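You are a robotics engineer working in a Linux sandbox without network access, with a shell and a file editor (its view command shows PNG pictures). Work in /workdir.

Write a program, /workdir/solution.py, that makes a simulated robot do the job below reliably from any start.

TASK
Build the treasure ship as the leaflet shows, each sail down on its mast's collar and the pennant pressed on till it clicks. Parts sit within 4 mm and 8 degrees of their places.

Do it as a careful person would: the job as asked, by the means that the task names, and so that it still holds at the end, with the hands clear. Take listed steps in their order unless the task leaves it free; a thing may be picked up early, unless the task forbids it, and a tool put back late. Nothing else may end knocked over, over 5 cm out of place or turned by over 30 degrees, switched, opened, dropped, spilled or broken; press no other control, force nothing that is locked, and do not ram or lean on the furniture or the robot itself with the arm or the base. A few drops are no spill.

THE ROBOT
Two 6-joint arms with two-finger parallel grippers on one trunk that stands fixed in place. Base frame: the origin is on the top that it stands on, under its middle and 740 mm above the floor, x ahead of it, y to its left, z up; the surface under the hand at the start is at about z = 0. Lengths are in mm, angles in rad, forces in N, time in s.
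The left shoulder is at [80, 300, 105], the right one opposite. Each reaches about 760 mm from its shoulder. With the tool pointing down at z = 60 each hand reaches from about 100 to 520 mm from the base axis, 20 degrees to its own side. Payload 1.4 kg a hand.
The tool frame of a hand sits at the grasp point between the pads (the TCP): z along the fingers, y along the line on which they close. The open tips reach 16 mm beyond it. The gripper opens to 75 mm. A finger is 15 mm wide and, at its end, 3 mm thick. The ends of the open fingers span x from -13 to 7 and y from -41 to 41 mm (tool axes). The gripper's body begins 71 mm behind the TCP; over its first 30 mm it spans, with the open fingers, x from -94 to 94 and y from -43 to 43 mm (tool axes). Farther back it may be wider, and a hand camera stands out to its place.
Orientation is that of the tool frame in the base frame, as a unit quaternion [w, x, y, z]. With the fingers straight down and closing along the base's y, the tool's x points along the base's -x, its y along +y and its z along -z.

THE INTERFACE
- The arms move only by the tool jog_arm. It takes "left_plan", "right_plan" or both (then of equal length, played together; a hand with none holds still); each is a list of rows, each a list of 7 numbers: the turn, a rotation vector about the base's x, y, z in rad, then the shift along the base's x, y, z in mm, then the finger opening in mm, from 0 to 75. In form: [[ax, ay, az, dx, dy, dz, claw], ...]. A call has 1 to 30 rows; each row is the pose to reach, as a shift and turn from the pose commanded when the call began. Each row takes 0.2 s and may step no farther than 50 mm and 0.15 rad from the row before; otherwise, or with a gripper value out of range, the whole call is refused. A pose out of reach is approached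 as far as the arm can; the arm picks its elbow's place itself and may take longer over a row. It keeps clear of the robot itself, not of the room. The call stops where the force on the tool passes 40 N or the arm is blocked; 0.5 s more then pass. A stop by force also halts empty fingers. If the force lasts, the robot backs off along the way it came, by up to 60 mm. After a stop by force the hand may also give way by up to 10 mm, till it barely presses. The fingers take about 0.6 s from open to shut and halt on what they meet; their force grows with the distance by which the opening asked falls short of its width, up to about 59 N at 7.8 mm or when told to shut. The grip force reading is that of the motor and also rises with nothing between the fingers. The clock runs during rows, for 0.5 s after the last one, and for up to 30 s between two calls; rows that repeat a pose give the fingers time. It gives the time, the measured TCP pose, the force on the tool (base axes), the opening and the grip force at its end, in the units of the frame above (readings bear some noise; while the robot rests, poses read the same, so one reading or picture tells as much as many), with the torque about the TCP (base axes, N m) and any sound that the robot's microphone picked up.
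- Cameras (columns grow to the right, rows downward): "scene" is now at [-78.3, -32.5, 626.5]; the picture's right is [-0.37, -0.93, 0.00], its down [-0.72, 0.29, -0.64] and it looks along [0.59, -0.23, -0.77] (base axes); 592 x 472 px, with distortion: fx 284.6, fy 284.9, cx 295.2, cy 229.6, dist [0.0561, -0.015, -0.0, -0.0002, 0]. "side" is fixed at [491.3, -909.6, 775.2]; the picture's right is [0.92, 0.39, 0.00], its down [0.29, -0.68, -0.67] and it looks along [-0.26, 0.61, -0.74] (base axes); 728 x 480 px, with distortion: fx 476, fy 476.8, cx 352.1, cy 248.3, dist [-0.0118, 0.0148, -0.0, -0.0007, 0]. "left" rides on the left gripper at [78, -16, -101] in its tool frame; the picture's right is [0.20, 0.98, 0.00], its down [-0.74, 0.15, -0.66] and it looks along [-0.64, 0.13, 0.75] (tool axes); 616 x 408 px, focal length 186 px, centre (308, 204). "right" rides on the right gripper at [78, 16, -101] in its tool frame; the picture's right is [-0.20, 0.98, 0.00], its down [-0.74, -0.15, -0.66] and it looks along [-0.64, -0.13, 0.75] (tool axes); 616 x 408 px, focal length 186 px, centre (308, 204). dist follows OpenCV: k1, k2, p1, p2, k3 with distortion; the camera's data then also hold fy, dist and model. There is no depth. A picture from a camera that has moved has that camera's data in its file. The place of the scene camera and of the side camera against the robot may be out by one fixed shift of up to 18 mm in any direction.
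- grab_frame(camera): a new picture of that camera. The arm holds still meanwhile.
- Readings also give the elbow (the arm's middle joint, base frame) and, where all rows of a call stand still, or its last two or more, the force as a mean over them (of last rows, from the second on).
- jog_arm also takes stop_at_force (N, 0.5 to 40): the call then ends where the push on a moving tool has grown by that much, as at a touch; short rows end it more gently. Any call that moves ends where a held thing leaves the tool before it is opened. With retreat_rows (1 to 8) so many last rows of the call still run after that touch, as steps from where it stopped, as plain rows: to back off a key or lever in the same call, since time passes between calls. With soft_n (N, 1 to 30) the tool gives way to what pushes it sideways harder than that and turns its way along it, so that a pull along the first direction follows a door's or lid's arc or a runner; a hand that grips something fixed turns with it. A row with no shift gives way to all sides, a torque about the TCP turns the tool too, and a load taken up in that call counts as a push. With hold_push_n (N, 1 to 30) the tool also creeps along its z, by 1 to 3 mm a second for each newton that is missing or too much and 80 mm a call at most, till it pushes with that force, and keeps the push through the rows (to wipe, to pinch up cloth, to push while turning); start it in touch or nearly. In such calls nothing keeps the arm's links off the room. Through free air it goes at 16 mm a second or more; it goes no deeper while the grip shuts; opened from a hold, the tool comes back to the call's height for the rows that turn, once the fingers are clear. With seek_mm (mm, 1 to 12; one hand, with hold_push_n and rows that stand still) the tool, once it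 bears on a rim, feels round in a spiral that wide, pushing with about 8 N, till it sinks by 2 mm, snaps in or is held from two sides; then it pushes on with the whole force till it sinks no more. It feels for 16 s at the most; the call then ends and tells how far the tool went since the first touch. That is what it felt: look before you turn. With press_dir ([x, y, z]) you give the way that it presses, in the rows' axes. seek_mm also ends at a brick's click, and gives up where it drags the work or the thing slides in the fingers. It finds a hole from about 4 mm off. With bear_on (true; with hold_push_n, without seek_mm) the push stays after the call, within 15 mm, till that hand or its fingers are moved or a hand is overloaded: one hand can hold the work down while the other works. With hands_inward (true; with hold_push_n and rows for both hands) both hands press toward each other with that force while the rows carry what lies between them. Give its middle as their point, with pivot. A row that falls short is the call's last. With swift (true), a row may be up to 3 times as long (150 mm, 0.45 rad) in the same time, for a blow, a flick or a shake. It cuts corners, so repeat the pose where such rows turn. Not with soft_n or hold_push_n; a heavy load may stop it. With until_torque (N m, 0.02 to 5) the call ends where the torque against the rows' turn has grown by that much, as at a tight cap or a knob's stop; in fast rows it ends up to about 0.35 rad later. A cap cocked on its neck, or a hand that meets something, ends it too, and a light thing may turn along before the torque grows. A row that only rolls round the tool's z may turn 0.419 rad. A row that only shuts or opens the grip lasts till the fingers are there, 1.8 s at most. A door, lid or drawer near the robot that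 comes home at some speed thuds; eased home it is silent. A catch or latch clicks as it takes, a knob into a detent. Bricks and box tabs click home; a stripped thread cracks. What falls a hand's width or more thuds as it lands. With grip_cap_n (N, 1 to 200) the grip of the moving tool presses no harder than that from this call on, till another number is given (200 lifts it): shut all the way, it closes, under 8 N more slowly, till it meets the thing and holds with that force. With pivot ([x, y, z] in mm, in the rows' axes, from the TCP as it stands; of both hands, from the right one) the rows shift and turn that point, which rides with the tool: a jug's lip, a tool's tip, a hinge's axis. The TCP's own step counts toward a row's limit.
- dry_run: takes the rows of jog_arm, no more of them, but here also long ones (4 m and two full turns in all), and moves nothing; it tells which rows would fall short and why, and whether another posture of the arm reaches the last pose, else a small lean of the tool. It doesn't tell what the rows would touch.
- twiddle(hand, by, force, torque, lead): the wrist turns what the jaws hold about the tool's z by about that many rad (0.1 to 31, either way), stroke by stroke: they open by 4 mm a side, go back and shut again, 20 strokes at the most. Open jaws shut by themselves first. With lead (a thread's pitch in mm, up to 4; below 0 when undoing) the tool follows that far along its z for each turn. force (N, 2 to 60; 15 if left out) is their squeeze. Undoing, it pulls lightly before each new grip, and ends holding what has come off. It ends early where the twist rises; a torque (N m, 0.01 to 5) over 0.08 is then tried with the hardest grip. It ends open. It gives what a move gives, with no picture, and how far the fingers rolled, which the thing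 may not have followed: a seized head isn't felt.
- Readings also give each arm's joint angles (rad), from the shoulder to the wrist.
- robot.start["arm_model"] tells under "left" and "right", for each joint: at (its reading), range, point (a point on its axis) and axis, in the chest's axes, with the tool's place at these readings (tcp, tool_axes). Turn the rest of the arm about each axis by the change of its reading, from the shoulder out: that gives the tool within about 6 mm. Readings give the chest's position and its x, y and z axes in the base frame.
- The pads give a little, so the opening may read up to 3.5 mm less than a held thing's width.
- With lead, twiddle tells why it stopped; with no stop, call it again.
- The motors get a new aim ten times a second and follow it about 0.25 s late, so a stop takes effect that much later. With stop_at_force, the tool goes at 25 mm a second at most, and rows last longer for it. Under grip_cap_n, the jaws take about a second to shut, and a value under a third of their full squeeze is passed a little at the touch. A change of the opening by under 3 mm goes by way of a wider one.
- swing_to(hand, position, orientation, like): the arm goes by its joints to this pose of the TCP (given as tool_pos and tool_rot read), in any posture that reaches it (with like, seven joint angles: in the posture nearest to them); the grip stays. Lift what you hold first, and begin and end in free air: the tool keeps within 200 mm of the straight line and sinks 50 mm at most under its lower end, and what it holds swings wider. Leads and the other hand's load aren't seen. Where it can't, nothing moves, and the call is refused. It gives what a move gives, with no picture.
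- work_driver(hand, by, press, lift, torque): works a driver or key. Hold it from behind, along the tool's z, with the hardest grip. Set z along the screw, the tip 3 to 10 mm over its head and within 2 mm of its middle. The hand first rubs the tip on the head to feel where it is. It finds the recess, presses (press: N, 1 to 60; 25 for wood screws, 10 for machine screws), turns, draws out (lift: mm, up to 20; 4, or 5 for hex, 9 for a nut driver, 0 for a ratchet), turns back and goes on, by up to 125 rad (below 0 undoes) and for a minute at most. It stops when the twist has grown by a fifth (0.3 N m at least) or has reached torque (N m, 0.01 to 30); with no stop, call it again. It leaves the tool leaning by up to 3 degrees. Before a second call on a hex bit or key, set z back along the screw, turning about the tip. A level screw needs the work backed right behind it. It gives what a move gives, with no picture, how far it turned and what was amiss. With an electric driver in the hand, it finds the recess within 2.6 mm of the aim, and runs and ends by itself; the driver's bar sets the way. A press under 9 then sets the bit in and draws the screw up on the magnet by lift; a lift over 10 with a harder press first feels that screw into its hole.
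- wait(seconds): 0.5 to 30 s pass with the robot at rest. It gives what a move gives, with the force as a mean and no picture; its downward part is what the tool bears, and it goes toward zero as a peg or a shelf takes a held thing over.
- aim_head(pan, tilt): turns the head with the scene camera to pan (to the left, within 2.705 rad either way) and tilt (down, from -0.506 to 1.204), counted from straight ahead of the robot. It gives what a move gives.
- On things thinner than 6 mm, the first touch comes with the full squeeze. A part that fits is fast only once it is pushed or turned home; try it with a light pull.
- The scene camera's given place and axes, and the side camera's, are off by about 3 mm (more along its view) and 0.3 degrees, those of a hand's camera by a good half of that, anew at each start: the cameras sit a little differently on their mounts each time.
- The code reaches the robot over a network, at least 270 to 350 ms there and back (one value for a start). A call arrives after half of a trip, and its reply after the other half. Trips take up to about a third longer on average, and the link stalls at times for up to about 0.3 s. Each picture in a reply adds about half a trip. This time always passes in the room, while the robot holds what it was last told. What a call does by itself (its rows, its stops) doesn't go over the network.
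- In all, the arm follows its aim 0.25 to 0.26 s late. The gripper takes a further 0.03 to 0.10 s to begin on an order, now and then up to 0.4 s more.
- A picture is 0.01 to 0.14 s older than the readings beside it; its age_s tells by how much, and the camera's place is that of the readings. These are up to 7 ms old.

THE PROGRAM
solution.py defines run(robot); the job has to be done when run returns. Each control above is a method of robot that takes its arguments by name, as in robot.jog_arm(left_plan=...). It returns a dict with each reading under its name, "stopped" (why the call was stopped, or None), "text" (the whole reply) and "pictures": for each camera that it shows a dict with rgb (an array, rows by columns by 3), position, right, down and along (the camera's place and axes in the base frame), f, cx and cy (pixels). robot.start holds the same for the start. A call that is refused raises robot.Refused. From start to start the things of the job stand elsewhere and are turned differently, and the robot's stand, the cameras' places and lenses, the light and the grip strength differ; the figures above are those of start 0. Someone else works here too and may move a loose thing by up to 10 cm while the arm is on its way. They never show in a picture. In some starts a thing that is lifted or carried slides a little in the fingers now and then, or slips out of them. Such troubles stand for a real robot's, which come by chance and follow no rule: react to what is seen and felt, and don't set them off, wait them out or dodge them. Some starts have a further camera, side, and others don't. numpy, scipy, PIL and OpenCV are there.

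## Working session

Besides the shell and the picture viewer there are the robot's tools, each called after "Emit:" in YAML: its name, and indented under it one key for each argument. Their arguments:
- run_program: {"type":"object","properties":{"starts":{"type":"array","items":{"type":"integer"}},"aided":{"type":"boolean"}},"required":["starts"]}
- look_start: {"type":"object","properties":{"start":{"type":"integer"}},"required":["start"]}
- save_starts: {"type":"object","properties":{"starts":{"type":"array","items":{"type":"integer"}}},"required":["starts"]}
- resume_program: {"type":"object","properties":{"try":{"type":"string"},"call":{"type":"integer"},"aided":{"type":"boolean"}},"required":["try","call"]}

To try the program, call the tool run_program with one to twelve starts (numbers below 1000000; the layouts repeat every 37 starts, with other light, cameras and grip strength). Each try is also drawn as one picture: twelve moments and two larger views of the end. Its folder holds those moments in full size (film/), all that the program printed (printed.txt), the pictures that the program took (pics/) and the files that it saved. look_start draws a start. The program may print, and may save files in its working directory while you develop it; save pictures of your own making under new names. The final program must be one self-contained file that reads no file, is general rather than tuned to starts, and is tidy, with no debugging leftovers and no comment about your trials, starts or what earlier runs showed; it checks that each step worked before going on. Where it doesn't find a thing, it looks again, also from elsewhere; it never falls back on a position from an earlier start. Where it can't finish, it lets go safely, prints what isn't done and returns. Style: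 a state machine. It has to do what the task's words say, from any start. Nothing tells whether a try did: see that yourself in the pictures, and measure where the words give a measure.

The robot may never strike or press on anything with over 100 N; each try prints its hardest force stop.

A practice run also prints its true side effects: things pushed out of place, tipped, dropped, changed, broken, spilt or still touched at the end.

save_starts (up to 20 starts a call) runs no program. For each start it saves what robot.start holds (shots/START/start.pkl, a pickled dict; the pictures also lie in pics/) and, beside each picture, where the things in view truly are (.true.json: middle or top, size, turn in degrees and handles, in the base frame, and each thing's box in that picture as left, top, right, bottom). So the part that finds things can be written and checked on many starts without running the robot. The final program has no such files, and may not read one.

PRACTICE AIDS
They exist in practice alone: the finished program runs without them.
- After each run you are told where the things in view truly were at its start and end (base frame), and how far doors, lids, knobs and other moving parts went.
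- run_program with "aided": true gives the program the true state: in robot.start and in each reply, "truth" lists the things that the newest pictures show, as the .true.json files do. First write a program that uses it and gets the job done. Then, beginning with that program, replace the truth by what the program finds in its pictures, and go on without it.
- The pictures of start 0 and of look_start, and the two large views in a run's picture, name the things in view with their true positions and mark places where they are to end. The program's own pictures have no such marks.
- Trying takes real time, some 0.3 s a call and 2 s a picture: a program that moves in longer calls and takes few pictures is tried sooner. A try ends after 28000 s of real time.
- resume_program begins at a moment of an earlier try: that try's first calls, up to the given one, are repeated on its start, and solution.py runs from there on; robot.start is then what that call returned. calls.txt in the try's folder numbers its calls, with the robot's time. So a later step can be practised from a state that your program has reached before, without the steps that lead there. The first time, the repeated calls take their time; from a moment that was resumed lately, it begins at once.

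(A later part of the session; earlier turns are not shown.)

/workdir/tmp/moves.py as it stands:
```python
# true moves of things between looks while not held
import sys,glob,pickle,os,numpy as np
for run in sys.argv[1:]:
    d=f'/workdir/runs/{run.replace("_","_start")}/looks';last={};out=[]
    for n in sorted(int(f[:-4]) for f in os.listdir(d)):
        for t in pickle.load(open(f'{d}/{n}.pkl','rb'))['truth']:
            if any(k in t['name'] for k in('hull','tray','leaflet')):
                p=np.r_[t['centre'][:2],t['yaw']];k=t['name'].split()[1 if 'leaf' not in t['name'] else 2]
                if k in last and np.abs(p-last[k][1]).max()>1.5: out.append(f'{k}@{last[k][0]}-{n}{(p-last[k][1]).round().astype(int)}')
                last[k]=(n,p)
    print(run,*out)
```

Emit:
run_program:
  starts: [74,75,76,77,79,80,81,85,86,87,88,89]
  aided: true

```text
start 74: the program ran to its end; ended at 2161 s after 663 calls; force stops 0; side effects: none; picture: runs/024_start74/film.png
truly, at the start (base frame, mm): ship hull middle [320.0, -186.0, 29.0], turned -92.0 degrees; short mast middle [349.0, -415.0, 81.0], turned -75.0 degrees; small sail middle [210.0, -165.0, 37.0], turned -23.0 degrees; tall mast middle [367.0, -482.0, 108.0], turned -75.0 degrees; large sail middle [281.0, -467.0, 58.0], turned -75.0 degrees; short mast middle [385.0, -550.0, 81.0], turned -75.0 degrees; small sail middle [191.0, -454.0, 45.0], turned 45.0 degrees; ship cabin middle [160.0, -76.0, 14.0], turned -86.0 degrees; cabin roof middle [592.0, 141.0, 13.0], turned -85.0 degrees; treasure chest middle [290.0, 30.0, 23.0], turned 17.0 degrees; barrel middle [316.0, 89.0, 23.0], turned -118.0 degrees; barrel middle [439.0, -98.0, 15.0], turned -9.0 degrees; rudder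 middle [395.0, 183.0, 36.0], turned -90.0 degrees; masthead pennant middle [526.0, -571.0, 13.0], turned -121.0 degrees; ship rigging tray middle [285.0, -504.0, 13.0], turned -75.0 degrees; ship cargo tray middle [325.0, 125.0, 12.0], turned -90.0 degrees
truly, at the end (base frame, mm): ship hull middle [306.0, -166.0, 29.0], turned -100.0 degrees; short mast middle [290.0, -257.0, 89.0], turned 30.0 degrees; small sail middle [328.0, -42.0, 118.0], turned -98.0 degrees; tall mast middle [303.0, -184.0, 116.0], turned -34.0 degrees; large sail middle [310.0, -156.0, 149.0], turned -101.0 degrees; short mast middle [324.0, -59.0, 89.0], turned -55.0 degrees; small sail middle [295.0, -240.0, 119.0], turned -98.0 degrees; ship cabin middle [317.0, -98.0, 54.0], turned -100.0 degrees; cabin roof middle [317.0, -97.0, 74.0], turned -100.0 degrees; treasure chest middle [308.0, -152.0, 45.0], turned 80.0 degrees; barrel middle [277.0, -215.0, 45.0], turned 173.0 degrees; barrel middle [316.0, -222.0, 45.0], turned 41.0 degrees; rudder middle [330.0, -26.0, 34.0], turned -100.0 degrees; masthead pennant middle [416.0, -538.0, 5.0], turned -42.0 degrees; ship rigging tray middle [289.0, -448.0, 13.0], turned -58.0 degrees; ship cargo tray middle [325.0, 125.0, 12.0], turned -90.0 degrees
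search: the port barrel isn't found
fetch: the small sail isn't seen where it should be
fetch: the large sail isn't seen where it should be
fetch: the pennant isn't seen where it should be
choose: no way to bring the pennant to its place
choose: no way to bring the pennant to its place
choose: no way to bring the pennant to its place
Not done: pennant
663 4053 928 242

start 75: the program ran to its end; ended at 1363 s after 543 calls; force stops 0; side effects: none; picture: runs/024_start75/film.png
truly, at the start (base frame, mm): ship hull middle [282.0, 8.0, 29.0], turned 177.0 degrees; short mast middle [391.0, -225.0, 81.0], turned -79.0 degrees; small sail middle [250.0, -89.0, 37.0], turned 91.0 degrees; tall mast middle [402.0, -294.0, 108.0], turned -81.0 degrees; large sail middle [318.0, -270.0, 58.0], turned -81.0 degrees; short mast middle [413.0, -363.0, 81.0], turned -81.0 degrees; small sail middle [279.0, -338.0, 45.0], turned 141.0 degrees; ship cabin middle [244.0, 212.0, 22.0], turned 109.0 degrees; cabin roof middle [352.0, 349.0, 21.0], turned -34.0 degrees; treasure chest middle [295.0, 102.0, 15.0], turned -176.0 degrees; barrel middle [460.0, 21.0, 15.0], turned -163.0 degrees; barrel middle [202.0, 122.0, 15.0], turned -125.0 degrees; rudder middle [414.0, 337.0, 36.0], turned -94.0 degrees; masthead pennant middle [199.0, -300.0, 21.0], turned 21.0 degrees; ship cargo tray middle [340.0, 285.0, 12.0], turned -94.0 degrees; ship rigging tray middle [318.0, -308.0, 13.0], turned -81.0 degrees
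truly, at the end (base frame, mm): ship hull middle [282.0, 8.0, 29.0], turned 177.0 degrees; short mast middle [390.0, 2.0, 89.0], turned -19.0 degrees; small sail middle [407.0, 2.0, 118.0], turned -177.0 degrees; tall mast middle [264.0, 7.0, 116.0], turned -20.0 degrees; large sail middle [293.0, 5.0, 149.0], turned 179.0 degrees; short mast middle [190.0, 11.0, 89.0], turned -78.0 degrees; small sail middle [207.0, 9.0, 119.0], turned 180.0 degrees; ship cabin middle [351.0, 5.0, 54.0], turned -3.0 degrees; cabin roof middle [350.0, 5.0, 74.0], turned -3.0 degrees; treasure chest middle [296.0, 7.0, 45.0], turned 177.0 degrees; barrel middle [229.0, 30.0, 45.0], turned 104.0 degrees; barrel middle [227.0, -10.0, 45.0], turned -97.0 degrees; rudder middle [423.0, 1.0, 34.0], turned 177.0 degrees; masthead pennant middle [280.0, 6.0, 219.0], turned 178.0 degrees; ship cargo tray middle [340.0, 285.0, 12.0], turned -94.0 degrees; ship rigging tray middle [318.0, -308.0, 13.0], turned -81.0 degrees
The ship is built.
543 2600 226 227

start 76: the program ran to its end; ended at 1463 s after 590 calls; force stops 0; side effects: none; picture: runs/024_start76/film.png
truly, at the start (base frame, mm): ship hull middle [303.0, -211.0, 29.0], turned -88.0 degrees; short mast middle [344.0, -451.0, 81.0], turned -78.0 degrees; small sail middle [162.0, -221.0, 37.0], turned -109.0 degrees; tall mast middle [358.0, -520.0, 108.0], turned -78.0 degrees; large sail middle [274.0, -500.0, 58.0], turned -78.0 degrees; short mast middle [373.0, -588.0, 81.0], turned -78.0 degrees; small sail middle [34.0, -489.0, 37.0], turned 43.0 degrees; ship cabin middle [523.0, 82.0, 14.0], turned -49.0 degrees; cabin roof middle [289.0, 40.0, 21.0], turned -171.0 degrees; treasure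 chest middle [252.0, 119.0, 23.0], turned -24.0 degrees; barrel middle [257.0, 176.0, 23.0], turned -16.0 degrees; barrel middle [417.0, -121.0, 15.0], turned 49.0 degrees; rudder middle [345.0, 133.0, 36.0], turned -90.0 degrees; masthead pennant middle [288.0, -581.0, 21.0], turned 78.0 degrees; ship rigging tray middle [275.0, -538.0, 13.0], turned -78.0 degrees; ship cargo tray middle [275.0, 75.0, 12.0], turned -90.0 degrees
truly, at the end (base frame, mm): ship hull middle [303.0, -221.0, 29.0], turned -88.0 degrees; short mast middle [301.0, -114.0, 89.0], turned 31.0 degrees; small sail middle [303.0, -97.0, 119.0], turned -89.0 degrees; tall mast middle [305.0, -239.0, 116.0], turned -34.0 degrees; large sail middle [305.0, -211.0, 149.0], turned -88.0 degrees; short mast middle [307.0, -314.0, 89.0], turned 25.0 degrees; small sail middle [309.0, -297.0, 119.0], turned -90.0 degrees; ship cabin middle [301.0, -152.0, 54.0], turned -88.0 degrees; cabin roof middle [301.0, -152.0, 74.0], turned 92.0 degrees; treasure chest middle [303.0, -207.0, 45.0], turned -88.0 degrees; barrel middle [285.0, -275.0, 45.0], turned -59.0 degrees; barrel middle [325.0, -274.0, 45.0], turned 36.0 degrees; rudder middle [299.0, -80.0, 34.0], turned -88.0 degrees; masthead pennant middle [305.0, -224.0, 219.0], turned -89.0 degrees; ship rigging tray middle [275.0, -537.0, 13.0], turned -78.0 degrees; ship cargo tray middle [275.0, 75.0, 12.0], turned -90.0 degrees
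The ship is built.
590 2640 238 226

start 77: the program ran to its end; ended at 1597 s after 614 calls; force stops 0; side effects: none; picture: runs/024_start77/film.png
truly, at the start (base frame, mm): ship hull middle [314.0, 37.0, 29.0], turned 90.0 degrees; short mast middle [382.0, -196.0, 81.0], turned -96.0 degrees; small sail middle [418.0, -432.0, 37.0], turned 160.0 degrees; tall mast middle [375.0, -266.0, 108.0], turned -96.0 degrees; large sail middle [301.0, -222.0, 58.0], turned -96.0 degrees; short mast middle [369.0, -336.0, 81.0], turned -96.0 degrees; small sail middle [300.0, -310.0, 45.0], turned 118.0 degrees; ship cabin middle [193.0, 142.0, 14.0], turned 63.0 degrees; cabin roof middle [584.0, 329.0, 13.0], turned 35.0 degrees; treasure chest middle [156.0, -11.0, 15.0], turned -152.0 degrees; barrel middle [343.0, 257.0, 23.0], turned -89.0 degrees; barrel middle [99.0, 156.0, 15.0], turned 128.0 degrees; rudder middle [391.0, 388.0, 36.0], turned -89.0 degrees; masthead pennant middle [419.0, 82.0, 13.0], turned -61.0 degrees; ship cargo tray middle [322.0, 329.0, 12.0], turned -89.0 degrees; ship rigging tray middle [291.0, -258.0, 13.0], turned -96.0 degrees
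truly, at the end (base frame, mm): ship hull middle [314.0, 37.0, 29.0], turned 90.0 degrees; short mast middle [313.0, 130.0, 89.0], turned -104.0 degrees; small sail middle [309.0, -88.0, 119.0], turned 88.0 degrees; tall mast middle [312.0, 55.0, 116.0], turned -45.0 degrees; large sail middle [309.0, 27.0, 149.0], turned 88.0 degrees; short mast middle [312.0, -70.0, 89.0], turned -105.0 degrees; small sail middle [311.0, 112.0, 119.0], turned 88.0 degrees; ship cabin middle [313.0, -32.0, 54.0], turned 90.0 degrees; cabin roof middle [313.0, -32.0, 74.0], turned 90.0 degrees; treasure chest middle [314.0, 24.0, 45.0], turned 90.0 degrees; barrel middle [294.0, 91.0, 45.0], turned 151.0 degrees; barrel middle [334.0, 91.0, 45.0], turned 144.0 degrees; rudder middle [313.0, -104.0, 34.0], turned 90.0 degrees; masthead pennant middle [310.0, 40.0, 219.0], turned 91.0 degrees; ship cargo tray middle [322.0, 329.0, 12.0], turned -89.0 degrees; ship rigging tray middle [291.0, -258.0, 13.0], turned -96.0 degrees
The ship is built.
614 2805 265 225

start 79: the program ran to its end; ended at 1280 s after 522 calls; force stops 0; side effects: none; picture: runs/024_start79/film.png
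truly, at the start (base frame, mm): ship hull middle [274.0, 66.0, 29.0], turned -87.0 degrees; short mast middle [360.0, -165.0, 81.0], turned -90.0 degrees; small sail middle [128.0, 122.0, 37.0], turned -19.0 degrees; tall mast middle [360.0, -235.0, 108.0], turned -90.0 degrees; large sail middle [281.0, -198.0, 58.0], turned -90.0 degrees; short mast middle [360.0, -305.0, 81.0], turned -90.0 degrees; small sail middle [125.0, -21.0, 37.0], turned -23.0 degrees; ship cabin middle [240.0, 481.0, 22.0], turned -106.0 degrees; cabin roof middle [320.0, 304.0, 21.0], turned 29.0 degrees; treasure chest middle [182.0, 37.0, 15.0], turned -5.0 degrees; barrel middle [427.0, 408.0, 15.0], turned -22.0 degrees; barrel middle [160.0, 173.0, 15.0], turned 123.0 degrees; rudder middle [353.0, 450.0, 36.0], turned -89.0 degrees; masthead pennant middle [459.0, -319.0, 13.0], turned -72.0 degrees; ship rigging tray middle [275.0, -235.0, 13.0], turned -90.0 degrees; ship cargo tray middle [285.0, 390.0, 12.0], turned -89.0 degrees
truly, at the end (base frame, mm): ship hull middle [274.0, 66.0, 29.0], turned -87.0 degrees; short mast middle [269.0, 174.0, 89.0], turned -72.0 degrees; small sail middle [269.0, 192.0, 119.0], turned -85.0 degrees; tall mast middle [276.0, 48.0, 116.0], turned -58.0 degrees; large sail middle [276.0, 76.0, 149.0], turned -86.0 degrees; short mast middle [280.0, -26.0, 89.0], turned -26.0 degrees; small sail middle [280.0, -9.0, 119.0], turned -85.0 degrees; ship cabin middle [271.0, 135.0, 54.0], turned -87.0 degrees; cabin roof middle [271.0, 135.0, 74.0], turned 93.0 degrees; treasure chest middle [274.0, 80.0, 45.0], turned -87.0 degrees; barrel middle [257.0, 11.0, 45.0], turned -168.0 degrees; barrel middle [297.0, 13.0, 45.0], turned 126.0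 degrees; rudder middle [267.0, 208.0, 34.0], turned -87.0 degrees; masthead pennant middle [276.0, 63.0, 219.0], turned -87.0 degrees; ship cargo tray middle [284.0, 390.0, 12.0], turned -89.0 degrees; ship rigging tray middle [275.0, -235.0, 13.0], turned -90.0 degrees
The ship is built.
522 2366 202 229

start 80: the program ran to its end; ended at 1407 s after 599 calls; force stops 0; side effects: none; picture: runs/024_start80/film.png
truly, at the start (base frame, mm): ship hull middle [301.0, 215.0, 29.0], turned 82.0 degrees; short mast middle [417.0, -16.0, 81.0], turned -90.0 degrees; small sail middle [434.0, 100.0, 37.0], turned -89.0 degrees; tall mast middle [418.0, -86.0, 108.0], turned -90.0 degrees; large sail middle [339.0, -50.0, 58.0], turned -90.0 degrees; short mast middle [418.0, -156.0, 81.0], turned -90.0 degrees; small sail middle [154.0, -86.0, 37.0], turned 87.0 degrees; ship cabin middle [248.0, 625.0, 22.0], turned 116.0 degrees; cabin roof middle [77.0, 442.0, 13.0], turned 55.0 degrees; treasure chest middle [430.0, 468.0, 23.0], turned 13.0 degrees; barrel middle [454.0, 335.0, 15.0], turned -125.0 degrees; barrel middle [173.0, 255.0, 15.0], turned 123.0 degrees; rudder middle [403.0, 593.0, 36.0], turned -92.0 degrees; masthead pennant middle [103.0, 86.0, 13.0], turned -27.0 degrees; treasure ship leaflet middle [586.0, 200.0, 133.0], turned -91.0 degrees; ship rigging tray middle [333.0, -87.0, 13.0], turned -90.0 degrees
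truly, at the end (base frame, mm): ship hull middle [301.0, 215.0, 29.0], turned 82.0 degrees; short mast middle [313.0, 307.0, 89.0], turned -62.0 degrees; small sail middle [281.0, 91.0, 118.0], turned 81.0 degrees; tall mast middle [304.0, 232.0, 116.0], turned -83.0 degrees; large sail middle [299.0, 204.0, 149.0], turned 80.0 degrees; short mast middle [285.0, 108.0, 89.0], turned -113.0 degrees; small sail middle [309.0, 290.0, 119.0], turned 82.0 degrees; ship cabin middle [291.0, 146.0, 54.0], turned 82.0 degrees; cabin roof middle [292.0, 146.0, 74.0], turned 82.0 degrees; treasure chest middle [299.0, 201.0, 45.0], turned -98.0 degrees; barrel middle [289.0, 271.0, 45.0], turned 137.0 degrees; barrel middle [329.0, 266.0, 45.0], turned 86.0 degrees; rudder middle [281.0, 75.0, 34.0], turned 82.0 degrees; masthead pennant middle [302.0, 216.0, 219.0], turned 77.0 degrees; ship cargo tray middle [332.0, 537.0, 12.0], turned -92.0 degrees; ship rigging tray middle [332.0, -86.0, 13.0], turned -90.0 degrees
The ship is built.
599 2562 223 225

start 81: the program ran to its end; ended at 1618 s after 768 calls; force stops 0; side effects: none; picture: runs/024_start81/film.png
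truly, at the start (base frame, mm): ship hull middle [338.0, 31.0, 29.0], turned -89.0 degrees; short mast middle [424.0, -215.0, 81.0], turned -91.0 degrees; small sail middle [162.0, -272.0, 37.0], turned -76.0 degrees; tall mast middle [423.0, -285.0, 108.0], turned -91.0 degrees; large sail middle [345.0, -247.0, 58.0], turned -91.0 degrees; short mast middle [422.0, -355.0, 81.0], turned -91.0 degrees; small sail middle [111.0, -123.0, 37.0], turned -128.0 degrees; ship cabin middle [152.0, 259.0, 14.0], turned 125.0 degrees; cabin roof middle [182.0, 106.0, 13.0], turned -97.0 degrees; treasure chest middle [244.0, 164.0, 15.0], turned 95.0 degrees; barrel middle [143.0, 369.0, 15.0], turned 157.0 degrees; barrel middle [265.0, -87.0, 15.0], turned -116.0 degrees; rudder middle [405.0, 393.0, 36.0], turned -96.0 degrees; masthead pennant middle [236.0, -237.0, 21.0], turned -10.0 degrees; ship rigging tray middle [338.0, -284.0, 13.0], turned -91.0 degrees; ship cargo tray middle [329.0, 343.0, 12.0], turned -96.0 degrees
truly, at the end (base frame, mm): ship hull middle [338.0, 31.0, 29.0], turned -89.0 degrees; short mast middle [338.0, 139.0, 89.0], turned -45.0 degrees; small sail middle [342.0, -44.0, 119.0], turned -90.0 degrees; tall mast middle [340.0, 14.0, 116.0], turned -44.0 degrees; large sail middle [341.0, 42.0, 149.0], turned -88.0 degrees; short mast middle [340.0, -62.0, 89.0], turned -39.0 degrees; small sail middle [338.0, 156.0, 118.0], turned -87.0 degrees; ship cabin middle [337.0, 100.0, 54.0], turned 91.0 degrees; cabin roof middle [337.0, 100.0, 74.0], turned -89.0 degrees; treasure chest middle [338.0, 45.0, 45.0], turned 90.0 degrees; barrel middle [143.0, 369.0, 15.0], turned 157.0 degrees; barrel middle [360.0, -23.0, 45.0], turned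 -130.0 degrees; rudder middle [337.0, 172.0, 34.0], turned -89.0 degrees; masthead pennant middle [341.0, 30.0, 219.0], turned -90.0 degrees; ship cargo tray middle [329.0, 343.0, 12.0], turned -96.0 degrees; ship rigging tray middle [338.0, -284.0, 13.0], turned -91.0 degrees
choose: no way to bring the starboard barrel to its place
choose: no way to bring the starboard barrel to its place
choose: no way to bring the starboard barrel to its place
fetch: the right arm stopped: out of reach
Not done: starboard barrel
768 2913 256 228

start 85: the program ran to its end; ended at 1444 s after 575 calls; force stops 0; side effects: none; picture: runs/024_start85/film.png
truly, at the start (base frame, mm): ship hull middle [335.0, 25.0, 29.0], turned -85.0 degrees; short mast middle [394.0, -205.0, 81.0], turned -92.0 degrees; small sail middle [190.0, 8.0, 37.0], turned -126.0 degrees; tall mast middle [391.0, -275.0, 108.0], turned -92.0 degrees; large sail middle [314.0, -235.0, 58.0], turned -92.0 degrees; short mast middle [389.0, -345.0, 81.0], turned -92.0 degrees; small sail middle [511.0, -476.0, 37.0], turned 88.0 degrees; ship cabin middle [227.0, 117.0, 14.0], turned -168.0 degrees; cabin roof middle [539.0, 346.0, 13.0], turned 22.0 degrees; treasure chest middle [220.0, 447.0, 23.0], turned 100.0 degrees; barrel middle [429.0, 173.0, 15.0], turned -49.0 degrees; barrel middle [313.0, 251.0, 23.0], turned -66.0 degrees; rudder middle [376.0, 401.0, 36.0], turned -92.0 degrees; masthead pennant middle [329.0, -442.0, 13.0], turned 24.0 degrees; ship cargo tray middle [304.0, 346.0, 12.0], turned -92.0 degrees; ship rigging tray middle [306.0, -272.0, 13.0], turned -92.0 degrees
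truly, at the end (base frame, mm): ship hull middle [335.0, 25.0, 29.0], turned -85.0 degrees; short mast middle [326.0, 132.0, 89.0], turned -70.0 degrees; small sail middle [326.0, 150.0, 118.0], turned -83.0 degrees; tall mast middle [337.0, 7.0, 116.0], turned -58.0 degrees; large sail middle [336.0, 35.0, 149.0], turned -83.0 degrees; short mast middle [344.0, -67.0, 89.0], turned -35.0 degrees; small sail middle [344.0, -49.0, 119.0], turned -85.0 degrees; ship cabin middle [329.0, 94.0, 54.0], turned -85.0 degrees; cabin roof middle [328.0, 93.0, 74.0], turned 95.0 degrees; treasure chest middle [334.0, 39.0, 45.0], turned -84.0 degrees; barrel middle [321.0, -31.0, 45.0], turned 31.0 degrees; barrel middle [360.0, -27.0, 45.0], turned -47.0 degrees; rudder middle [322.0, 166.0, 34.0], turned -85.0 degrees; masthead pennant middle [337.0, 22.0, 219.0], turned -85.0 degrees; ship cargo tray middle [304.0, 347.0, 12.0], turned -92.0 degrees; ship rigging tray middle [306.0, -272.0, 13.0], turned -92.0 degrees
fetch: the barrel isn't seen where it should be
The ship is built.
575 2565 221 226

start 86: the program ran to its end; ended at 1843 s after 850 calls; force stops 0; side effects: none; picture: runs/024_start86/film.png
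truly, at the start (base frame, mm): ship hull middle [238.0, 49.0, 29.0], turned -23.0 degrees; short mast middle [404.0, -168.0, 81.0], turned -97.0 degrees; small sail middle [273.0, -184.0, 45.0], turned 93.0 degrees; tall mast middle [395.0, -237.0, 108.0], turned -97.0 degrees; large sail middle [322.0, -191.0, 58.0], turned -97.0 degrees; short mast middle [387.0, -306.0, 81.0], turned -97.0 degrees; small sail middle [547.0, -332.0, 37.0], turned -112.0 degrees; ship cabin middle [250.0, 452.0, 22.0], turned -1.0 degrees; cabin roof middle [396.0, 359.0, 21.0], turned -131.0 degrees; treasure chest middle [427.0, 159.0, 15.0], turned 52.0 degrees; barrel middle [514.0, 497.0, 15.0], turned -113.0 degrees; barrel middle [383.0, 215.0, 15.0], turned -70.0 degrees; rudder middle [395.0, 433.0, 36.0], turned -90.0 degrees; masthead pennant middle [280.0, -270.0, 21.0], turned 54.0 degrees; ship cargo tray middle [325.0, 375.0, 12.0], turned -90.0 degrees; ship rigging tray middle [311.0, -227.0, 13.0], turned -97.0 degrees
truly, at the end (base frame, mm): ship hull middle [238.0, 49.0, 29.0], turned -23.0 degrees; short mast middle [324.0, 12.0, 89.0], turned -49.0 degrees; small sail middle [124.0, 100.0, 118.0], turned -19.0 degrees; tall mast middle [255.0, 42.0, 116.0], turned -36.0 degrees; large sail middle [229.0, 55.0, 149.0], turned -23.0 degrees; short mast middle [140.0, 92.0, 89.0], turned -9.0 degrees; small sail middle [308.0, 21.0, 119.0], turned -23.0 degrees; ship cabin middle [175.0, 76.0, 54.0], turned 156.0 degrees; cabin roof middle [175.0, 76.0, 74.0], turned 156.0 degrees; treasure chest middle [226.0, 54.0, 45.0], turned -23.0 degrees; barrel middle [280.0, 9.0, 45.0], turned 89.0 degrees; barrel middle [296.0, 45.0, 45.0], turned -94.0 degrees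; rudder middle [109.0, 105.0, 34.0], turned -23.0 degrees; masthead pennant middle [119.0, -67.0, 13.0], turned 29.0 degrees; ship rigging tray middle [311.0, -227.0, 13.0], turned -97.0 degrees
fetch: the chest isn't seen where it should be
cut off: cap

start 87: the program ran to its end; ended at 1350 s after 574 calls; force stops 0; side effects: none; picture: runs/024_start87/film.png
truly, at the start (base frame, mm): ship hull middle [232.0, 23.0, 29.0], turned -117.0 degrees; short mast middle [425.0, -198.0, 81.0], turned -89.0 degrees; small sail middle [315.0, -468.0, 37.0], turned 77.0 degrees; tall mast middle [427.0, -268.0, 108.0], turned -89.0 degrees; large sail middle [347.0, -232.0, 58.0], turned -89.0 degrees; short mast middle [428.0, -338.0, 81.0], turned -89.0 degrees; small sail middle [57.0, -111.0, 37.0], turned 26.0 degrees; ship cabin middle [388.0, -51.0, 14.0], turned 129.0 degrees; cabin roof middle [157.0, 404.0, 13.0], turned -178.0 degrees; treasure chest middle [388.0, 51.0, 15.0], turned 51.0 degrees; barrel middle [63.0, 177.0, 15.0], turned -159.0 degrees; barrel middle [305.0, 265.0, 23.0], turned -127.0 degrees; rudder middle [395.0, 383.0, 36.0], turned -90.0 degrees; masthead pennant middle [307.0, -195.0, 21.0], turned -114.0 degrees; ship rigging tray middle [342.0, -269.0, 13.0], turned -89.0 degrees; ship cargo tray middle [325.0, 325.0, 12.0], turned -90.0 degrees
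truly, at the end (base frame, mm): ship hull middle [232.0, 23.0, 29.0], turned -117.0 degrees; short mast middle [190.0, -59.0, 89.0], turned -42.0 degrees; small sail middle [199.0, -44.0, 118.0], turned -116.0 degrees; tall mast middle [224.0, 6.0, 116.0], turned -30.0 degrees; large sail middle [237.0, 31.0, 149.0], turned -115.0 degrees; short mast middle [282.0, 118.0, 89.0], turned -71.0 degrees; small sail middle [291.0, 133.0, 119.0], turned -117.0 degrees; ship cabin middle [264.0, 84.0, 54.0], turned 63.0 degrees; cabin roof middle [264.0, 84.0, 74.0], turned 63.0 degrees; treasure chest middle [238.0, 36.0, 45.0], turned -118.0 degrees; barrel middle [189.0, -16.0, 45.0], turned -51.0 degrees; barrel middle [225.0, -35.0, 45.0], turned -2.0 degrees; rudder middle [297.0, 149.0, 34.0], turned -117.0 degrees; masthead pennant middle [232.0, 18.0, 219.0], turned -117.0 degrees; ship cargo tray middle [325.0, 325.0, 12.0], turned -90.0 degrees; ship rigging tray middle [342.0, -269.0, 13.0], turned -89.0 degrees
The ship is built.
574 2539 199 234

start 88: the program ran to its end; ended at 1342 s after 526 calls; force stops 0; side effects: none; picture: runs/024_start88/film.png
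truly, at the start (base frame, mm): ship hull middle [323.0, 6.0, 29.0], turned -84.0 degrees; short mast middle [410.0, -215.0, 81.0], turned -90.0 degrees; small sail middle [214.0, 45.0, 37.0], turned 0.0 degrees; tall mast middle [410.0, -285.0, 108.0], turned -90.0 degrees; large sail middle [331.0, -248.0, 58.0], turned -90.0 degrees; short mast middle [410.0, -355.0, 81.0], turned -90.0 degrees; small sail middle [200.0, -74.0, 37.0], turned 114.0 degrees; ship cabin middle [450.0, 8.0, 14.0], turned 36.0 degrees; cabin roof middle [127.0, 124.0, 13.0], turned 151.0 degrees; treasure chest middle [245.0, 362.0, 23.0], turned -43.0 degrees; barrel middle [536.0, 500.0, 15.0], turned 175.0 degrees; barrel middle [438.0, 344.0, 23.0], turned 43.0 degrees; rudder middle [404.0, 368.0, 36.0], turned -89.0 degrees; masthead pennant middle [403.0, -493.0, 13.0], turned -169.0 degrees; ship rigging tray middle [325.0, -285.0, 13.0], turned -90.0 degrees; ship cargo tray middle [335.0, 308.0, 12.0], turned -89.0 degrees
truly, at the end (base frame, mm): ship hull middle [323.0, 6.0, 29.0], turned -84.0 degrees; short mast middle [334.0, -86.0, 89.0], turned -40.0 degrees; small sail middle [312.0, 131.0, 118.0], turned -81.0 degrees; tall mast middle [326.0, -11.0, 116.0], turned -39.0 degrees; large sail middle [325.0, 17.0, 149.0], turned -85.0 degrees; short mast middle [313.0, 113.0, 89.0], turned -39.0 degrees; small sail middle [334.0, -68.0, 119.0], turned -82.0 degrees; ship cabin middle [316.0, 75.0, 54.0], turned 96.0 degrees; cabin roof middle [316.0, 74.0, 74.0], turned -84.0 degrees; treasure chest middle [322.0, 20.0, 45.0], turned -84.0 degrees; barrel middle [309.0, -50.0, 45.0], turned 135.0 degrees; barrel middle [349.0, -46.0, 45.0], turned 4.0 degrees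; rudder middle [308.0, 147.0, 34.0], turned -84.0 degrees; masthead pennant middle [325.0, 5.0, 219.0], turned -85.0 degrees; ship cargo tray middle [335.0, 308.0, 12.0], turned -89.0 degrees; ship rigging tray middle [325.0, -285.0, 13.0], turned -90.0 degrees
The ship is built.
526 2366 197 228

start 89: the program ran to its end; ended at 1387 s after 567 calls; force stops 0; side effects: none; picture: runs/024_start89/film.png
truly, at the start (base frame, mm): ship hull middle [236.0, 57.0, 29.0], turned 170.0 degrees; short mast middle [410.0, -115.0, 81.0], turned -90.0 degrees; small sail middle [430.0, -3.0, 37.0], turned -105.0 degrees; tall mast middle [410.0, -185.0, 108.0], turned -90.0 degrees; large sail middle [331.0, -148.0, 58.0], turned -90.0 degrees; short mast middle [410.0, -255.0, 81.0], turned -90.0 degrees; small sail middle [50.0, -167.0, 37.0], turned -20.0 degrees; ship cabin middle [337.0, 203.0, 14.0], turned 112.0 degrees; cabin roof middle [218.0, 203.0, 13.0], turned -91.0 degrees; treasure chest middle [131.0, 493.0, 15.0], turned 56.0 degrees; barrel middle [429.0, 422.0, 23.0], turned -36.0 degrees; barrel middle [410.0, 253.0, 15.0], turned 71.0 degrees; rudder middle [393.0, 466.0, 36.0], turned -90.0 degrees; masthead pennant middle [146.0, -204.0, 13.0], turned -45.0 degrees; ship rigging tray middle [325.0, -185.0, 13.0], turned -90.0 degrees; ship cargo tray middle [323.0, 409.0, 12.0], turned -90.0 degrees
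truly, at the end (base frame, mm): ship hull middle [236.0, 57.0, 29.0], turned 170.0 degrees; short mast middle [341.0, 37.0, 89.0], turned -50.0 degrees; small sail middle [357.0, 31.0, 119.0], turned 168.0 degrees; tall mast middle [218.0, 60.0, 116.0], turned -41.0 degrees; large sail middle [245.0, 54.0, 149.0], turned 171.0 degrees; short mast middle [144.0, 72.0, 89.0], turned -25.0 degrees; small sail middle [161.0, 66.0, 118.0], turned 166.0 degrees; ship cabin middle [303.0, 45.0, 54.0], turned -11.0 degrees; cabin roof middle [304.0, 45.0, 74.0], turned 169.0 degrees; treasure chest middle [249.0, 54.0, 45.0], turned -11.0 degrees; barrel middle [186.0, 86.0, 45.0], turned 44.0 degrees; barrel middle [179.0, 47.0, 45.0], turned -45.0 degrees; rudder middle [375.0, 31.0, 34.0], turned 170.0 degrees; masthead pennant middle [232.0, 56.0, 219.0], turned 166.0 degrees; ship cargo tray middle [323.0, 409.0, 12.0], turned -90.0 degrees; ship rigging tray middle [325.0, -185.0, 13.0], turned -90.0 degrees
The ship is built.
567 2541 205 226
```

```bash
cd /workdir && cp -r src old/src_024 && python tmp/moves.py 024_74 024_76 | cut -c1-200 | head -30; ./lg 024_74 0 700 'STATE (survey|search|gather|recover)|SETBACK|=====|TOWED|BLOCKED' | cut -c1-170
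```

```text
024_74 hull@51-53[-15  20  -8] rigging@51-53[ 4 56 17]
024_76 hull@254-265[  0 -10   0]
0/0 STATE survey None
30/68 STATE search port barrel
57/402 SETBACK the port barrel isn't found
57/402 STATE recover port barrel
62/434 STATE search port barrel
101/688 ===== move barrel right cost 4.1 w 20 at [ 1.5 0. 32. ] [ 0. 0. -1.] pitch [0, 0] from [ 440. -102. 0.] LAST [ 316. -225. 30.] 155
126/749 ===== move barrel right cost 4.4 w 20 at [-4. 0. 31.3] [ 0.3 0. -1. ] pitch [15, 15] from [316. 87. 8.] LAST [ 276. -218. 30.] -10
154/805 STATE search chest
186/976 ===== move chest right cost 5.1 w 40 at [-1.5 0. 29. ] [ 0. 0. -1.] pitch [2, 0] from [289. 27. 8.] LAST [ 307. -155. 30.] 80
210/1024 ===== move cabin right cost 4.3 w 52 at [-1.5 0. 26. ] [ 0. 0. -1.] pitch [0, 0] from [158. -80. 0.] LAST [ 316. -101. 40.] 80
234/1068 ===== move roof left cost 12.0 w 48 at [ 0. 22.1 17. ] [ 0. -0.7 -0.7] pitch [45, 45] from [592. 139. 0.] LAST [ 316. -101. 61.] 80
257/1124 BLOCKED 5.31 7
270/1156 ===== move rudder left cost 5.3 w 6.0 at [-12.3 0. 53.9] [ 0.5 0. -0.9] pitch [30, 30] from [394. 166. 8.] LAST [326. -43. 6.] -100
301/1228 BLOCKED 16.02 18
311/1257 BLOCKED 15.74 18
315/1266 BLOCKED 16.72 18
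327/1289 ===== move short mast right cost 3.9 w 8 at [ -4.3 0. 104.3] [ 0.5 0. -0.9] pitch [29, 30] from [ 400. -467. 0.] LAST [323. -65. 16.] 36
351/1346 BLOCKED 21.64 24
367/1378 ===== move tall mast right cost 4.9 w 10 at [ 4.3 0. 163.7] [-0.5 0. -0.9] pitch [30, 30] from [ 362. -405. 0.] LAST [ 301. -189. 16.] -160
391/1428 BLOCKED 20.74 24
408/1464 ===== move short mast right cost 3.7 w 8 at [ 4.4 0. 85.9] [-0.7 0. -0.7] pitch [46, 45] from [ 332. -346. 0.] LAST [ 289. -262. 16.] -130
431/1511 BLOCKED 21.62 24
450/1563 ===== move small sail left cost 4.4 w 3.0 at [-37.4 9. 50.2] [ 0.7 0. -0.7] pitch [45, 45] from [ 223. -176. 0.] LAST [323. -65. 82.] -80
502/1675 ===== move small sail right cost 8.1 w 3.0 at [-26.7 9. 58.2] [-0.5 0. -0.9] pitch [29, 31] from [ 206. -446. 0.] LAST [ 289. -262. 82.] -140
505/1687 SETBACK the small sail isn't seen where it should be
505/1687 STATE recover fore sail
509/1693 ===== move small sail right cost 10.6 w 3.0 at [-26.7 9. 58.2] [-0.5 0. -0.9] pitch [29, 31] from [ 194. -417. 5.] LAST [ 288. -262. 82.] -140
570/1820 ===== move large sail right cost 14.7 w 3.0 at [-42.7 10. 94. ] [ 0.7 0. -0.7] pitch [44, 45] from [ 292. -496. -0.] LAST [ 302. -189. 100.] 20
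572/1832 SETBACK the large sail isn't seen where it should be
572/1832 STATE recover large sail
582/1857 ===== move large sail right cost 5.5 w 3.0 at [-56.3 10. 67.9] [ 0.7 0. -0.7] pitch [44, 45] from [ 293. -436. -0.] LAST [ 302. -189. 100.] 20
634/1982 ===== move pennant right cost 6.7 w 16 at [ 9.1 -2.4 18.7] [-0.8 0.2 -0.5] pitch [31, 59] from [ 501. -562. 4.] LAST [ 302. -186. 205.] -100
637/1991 SETBACK the pennant isn't seen where it should be
637/1991 STATE recover pennant
646/2015 SETBACK no way to bring the pennant to its place
646/2015 STATE recover pennant
650/2057 SETBACK no way to bring the pennant to its place
650/2057 STATE recover pennant
654/2102 SETBACK no way to bring the pennant to its place
654/2102 STATE recover pennant
```

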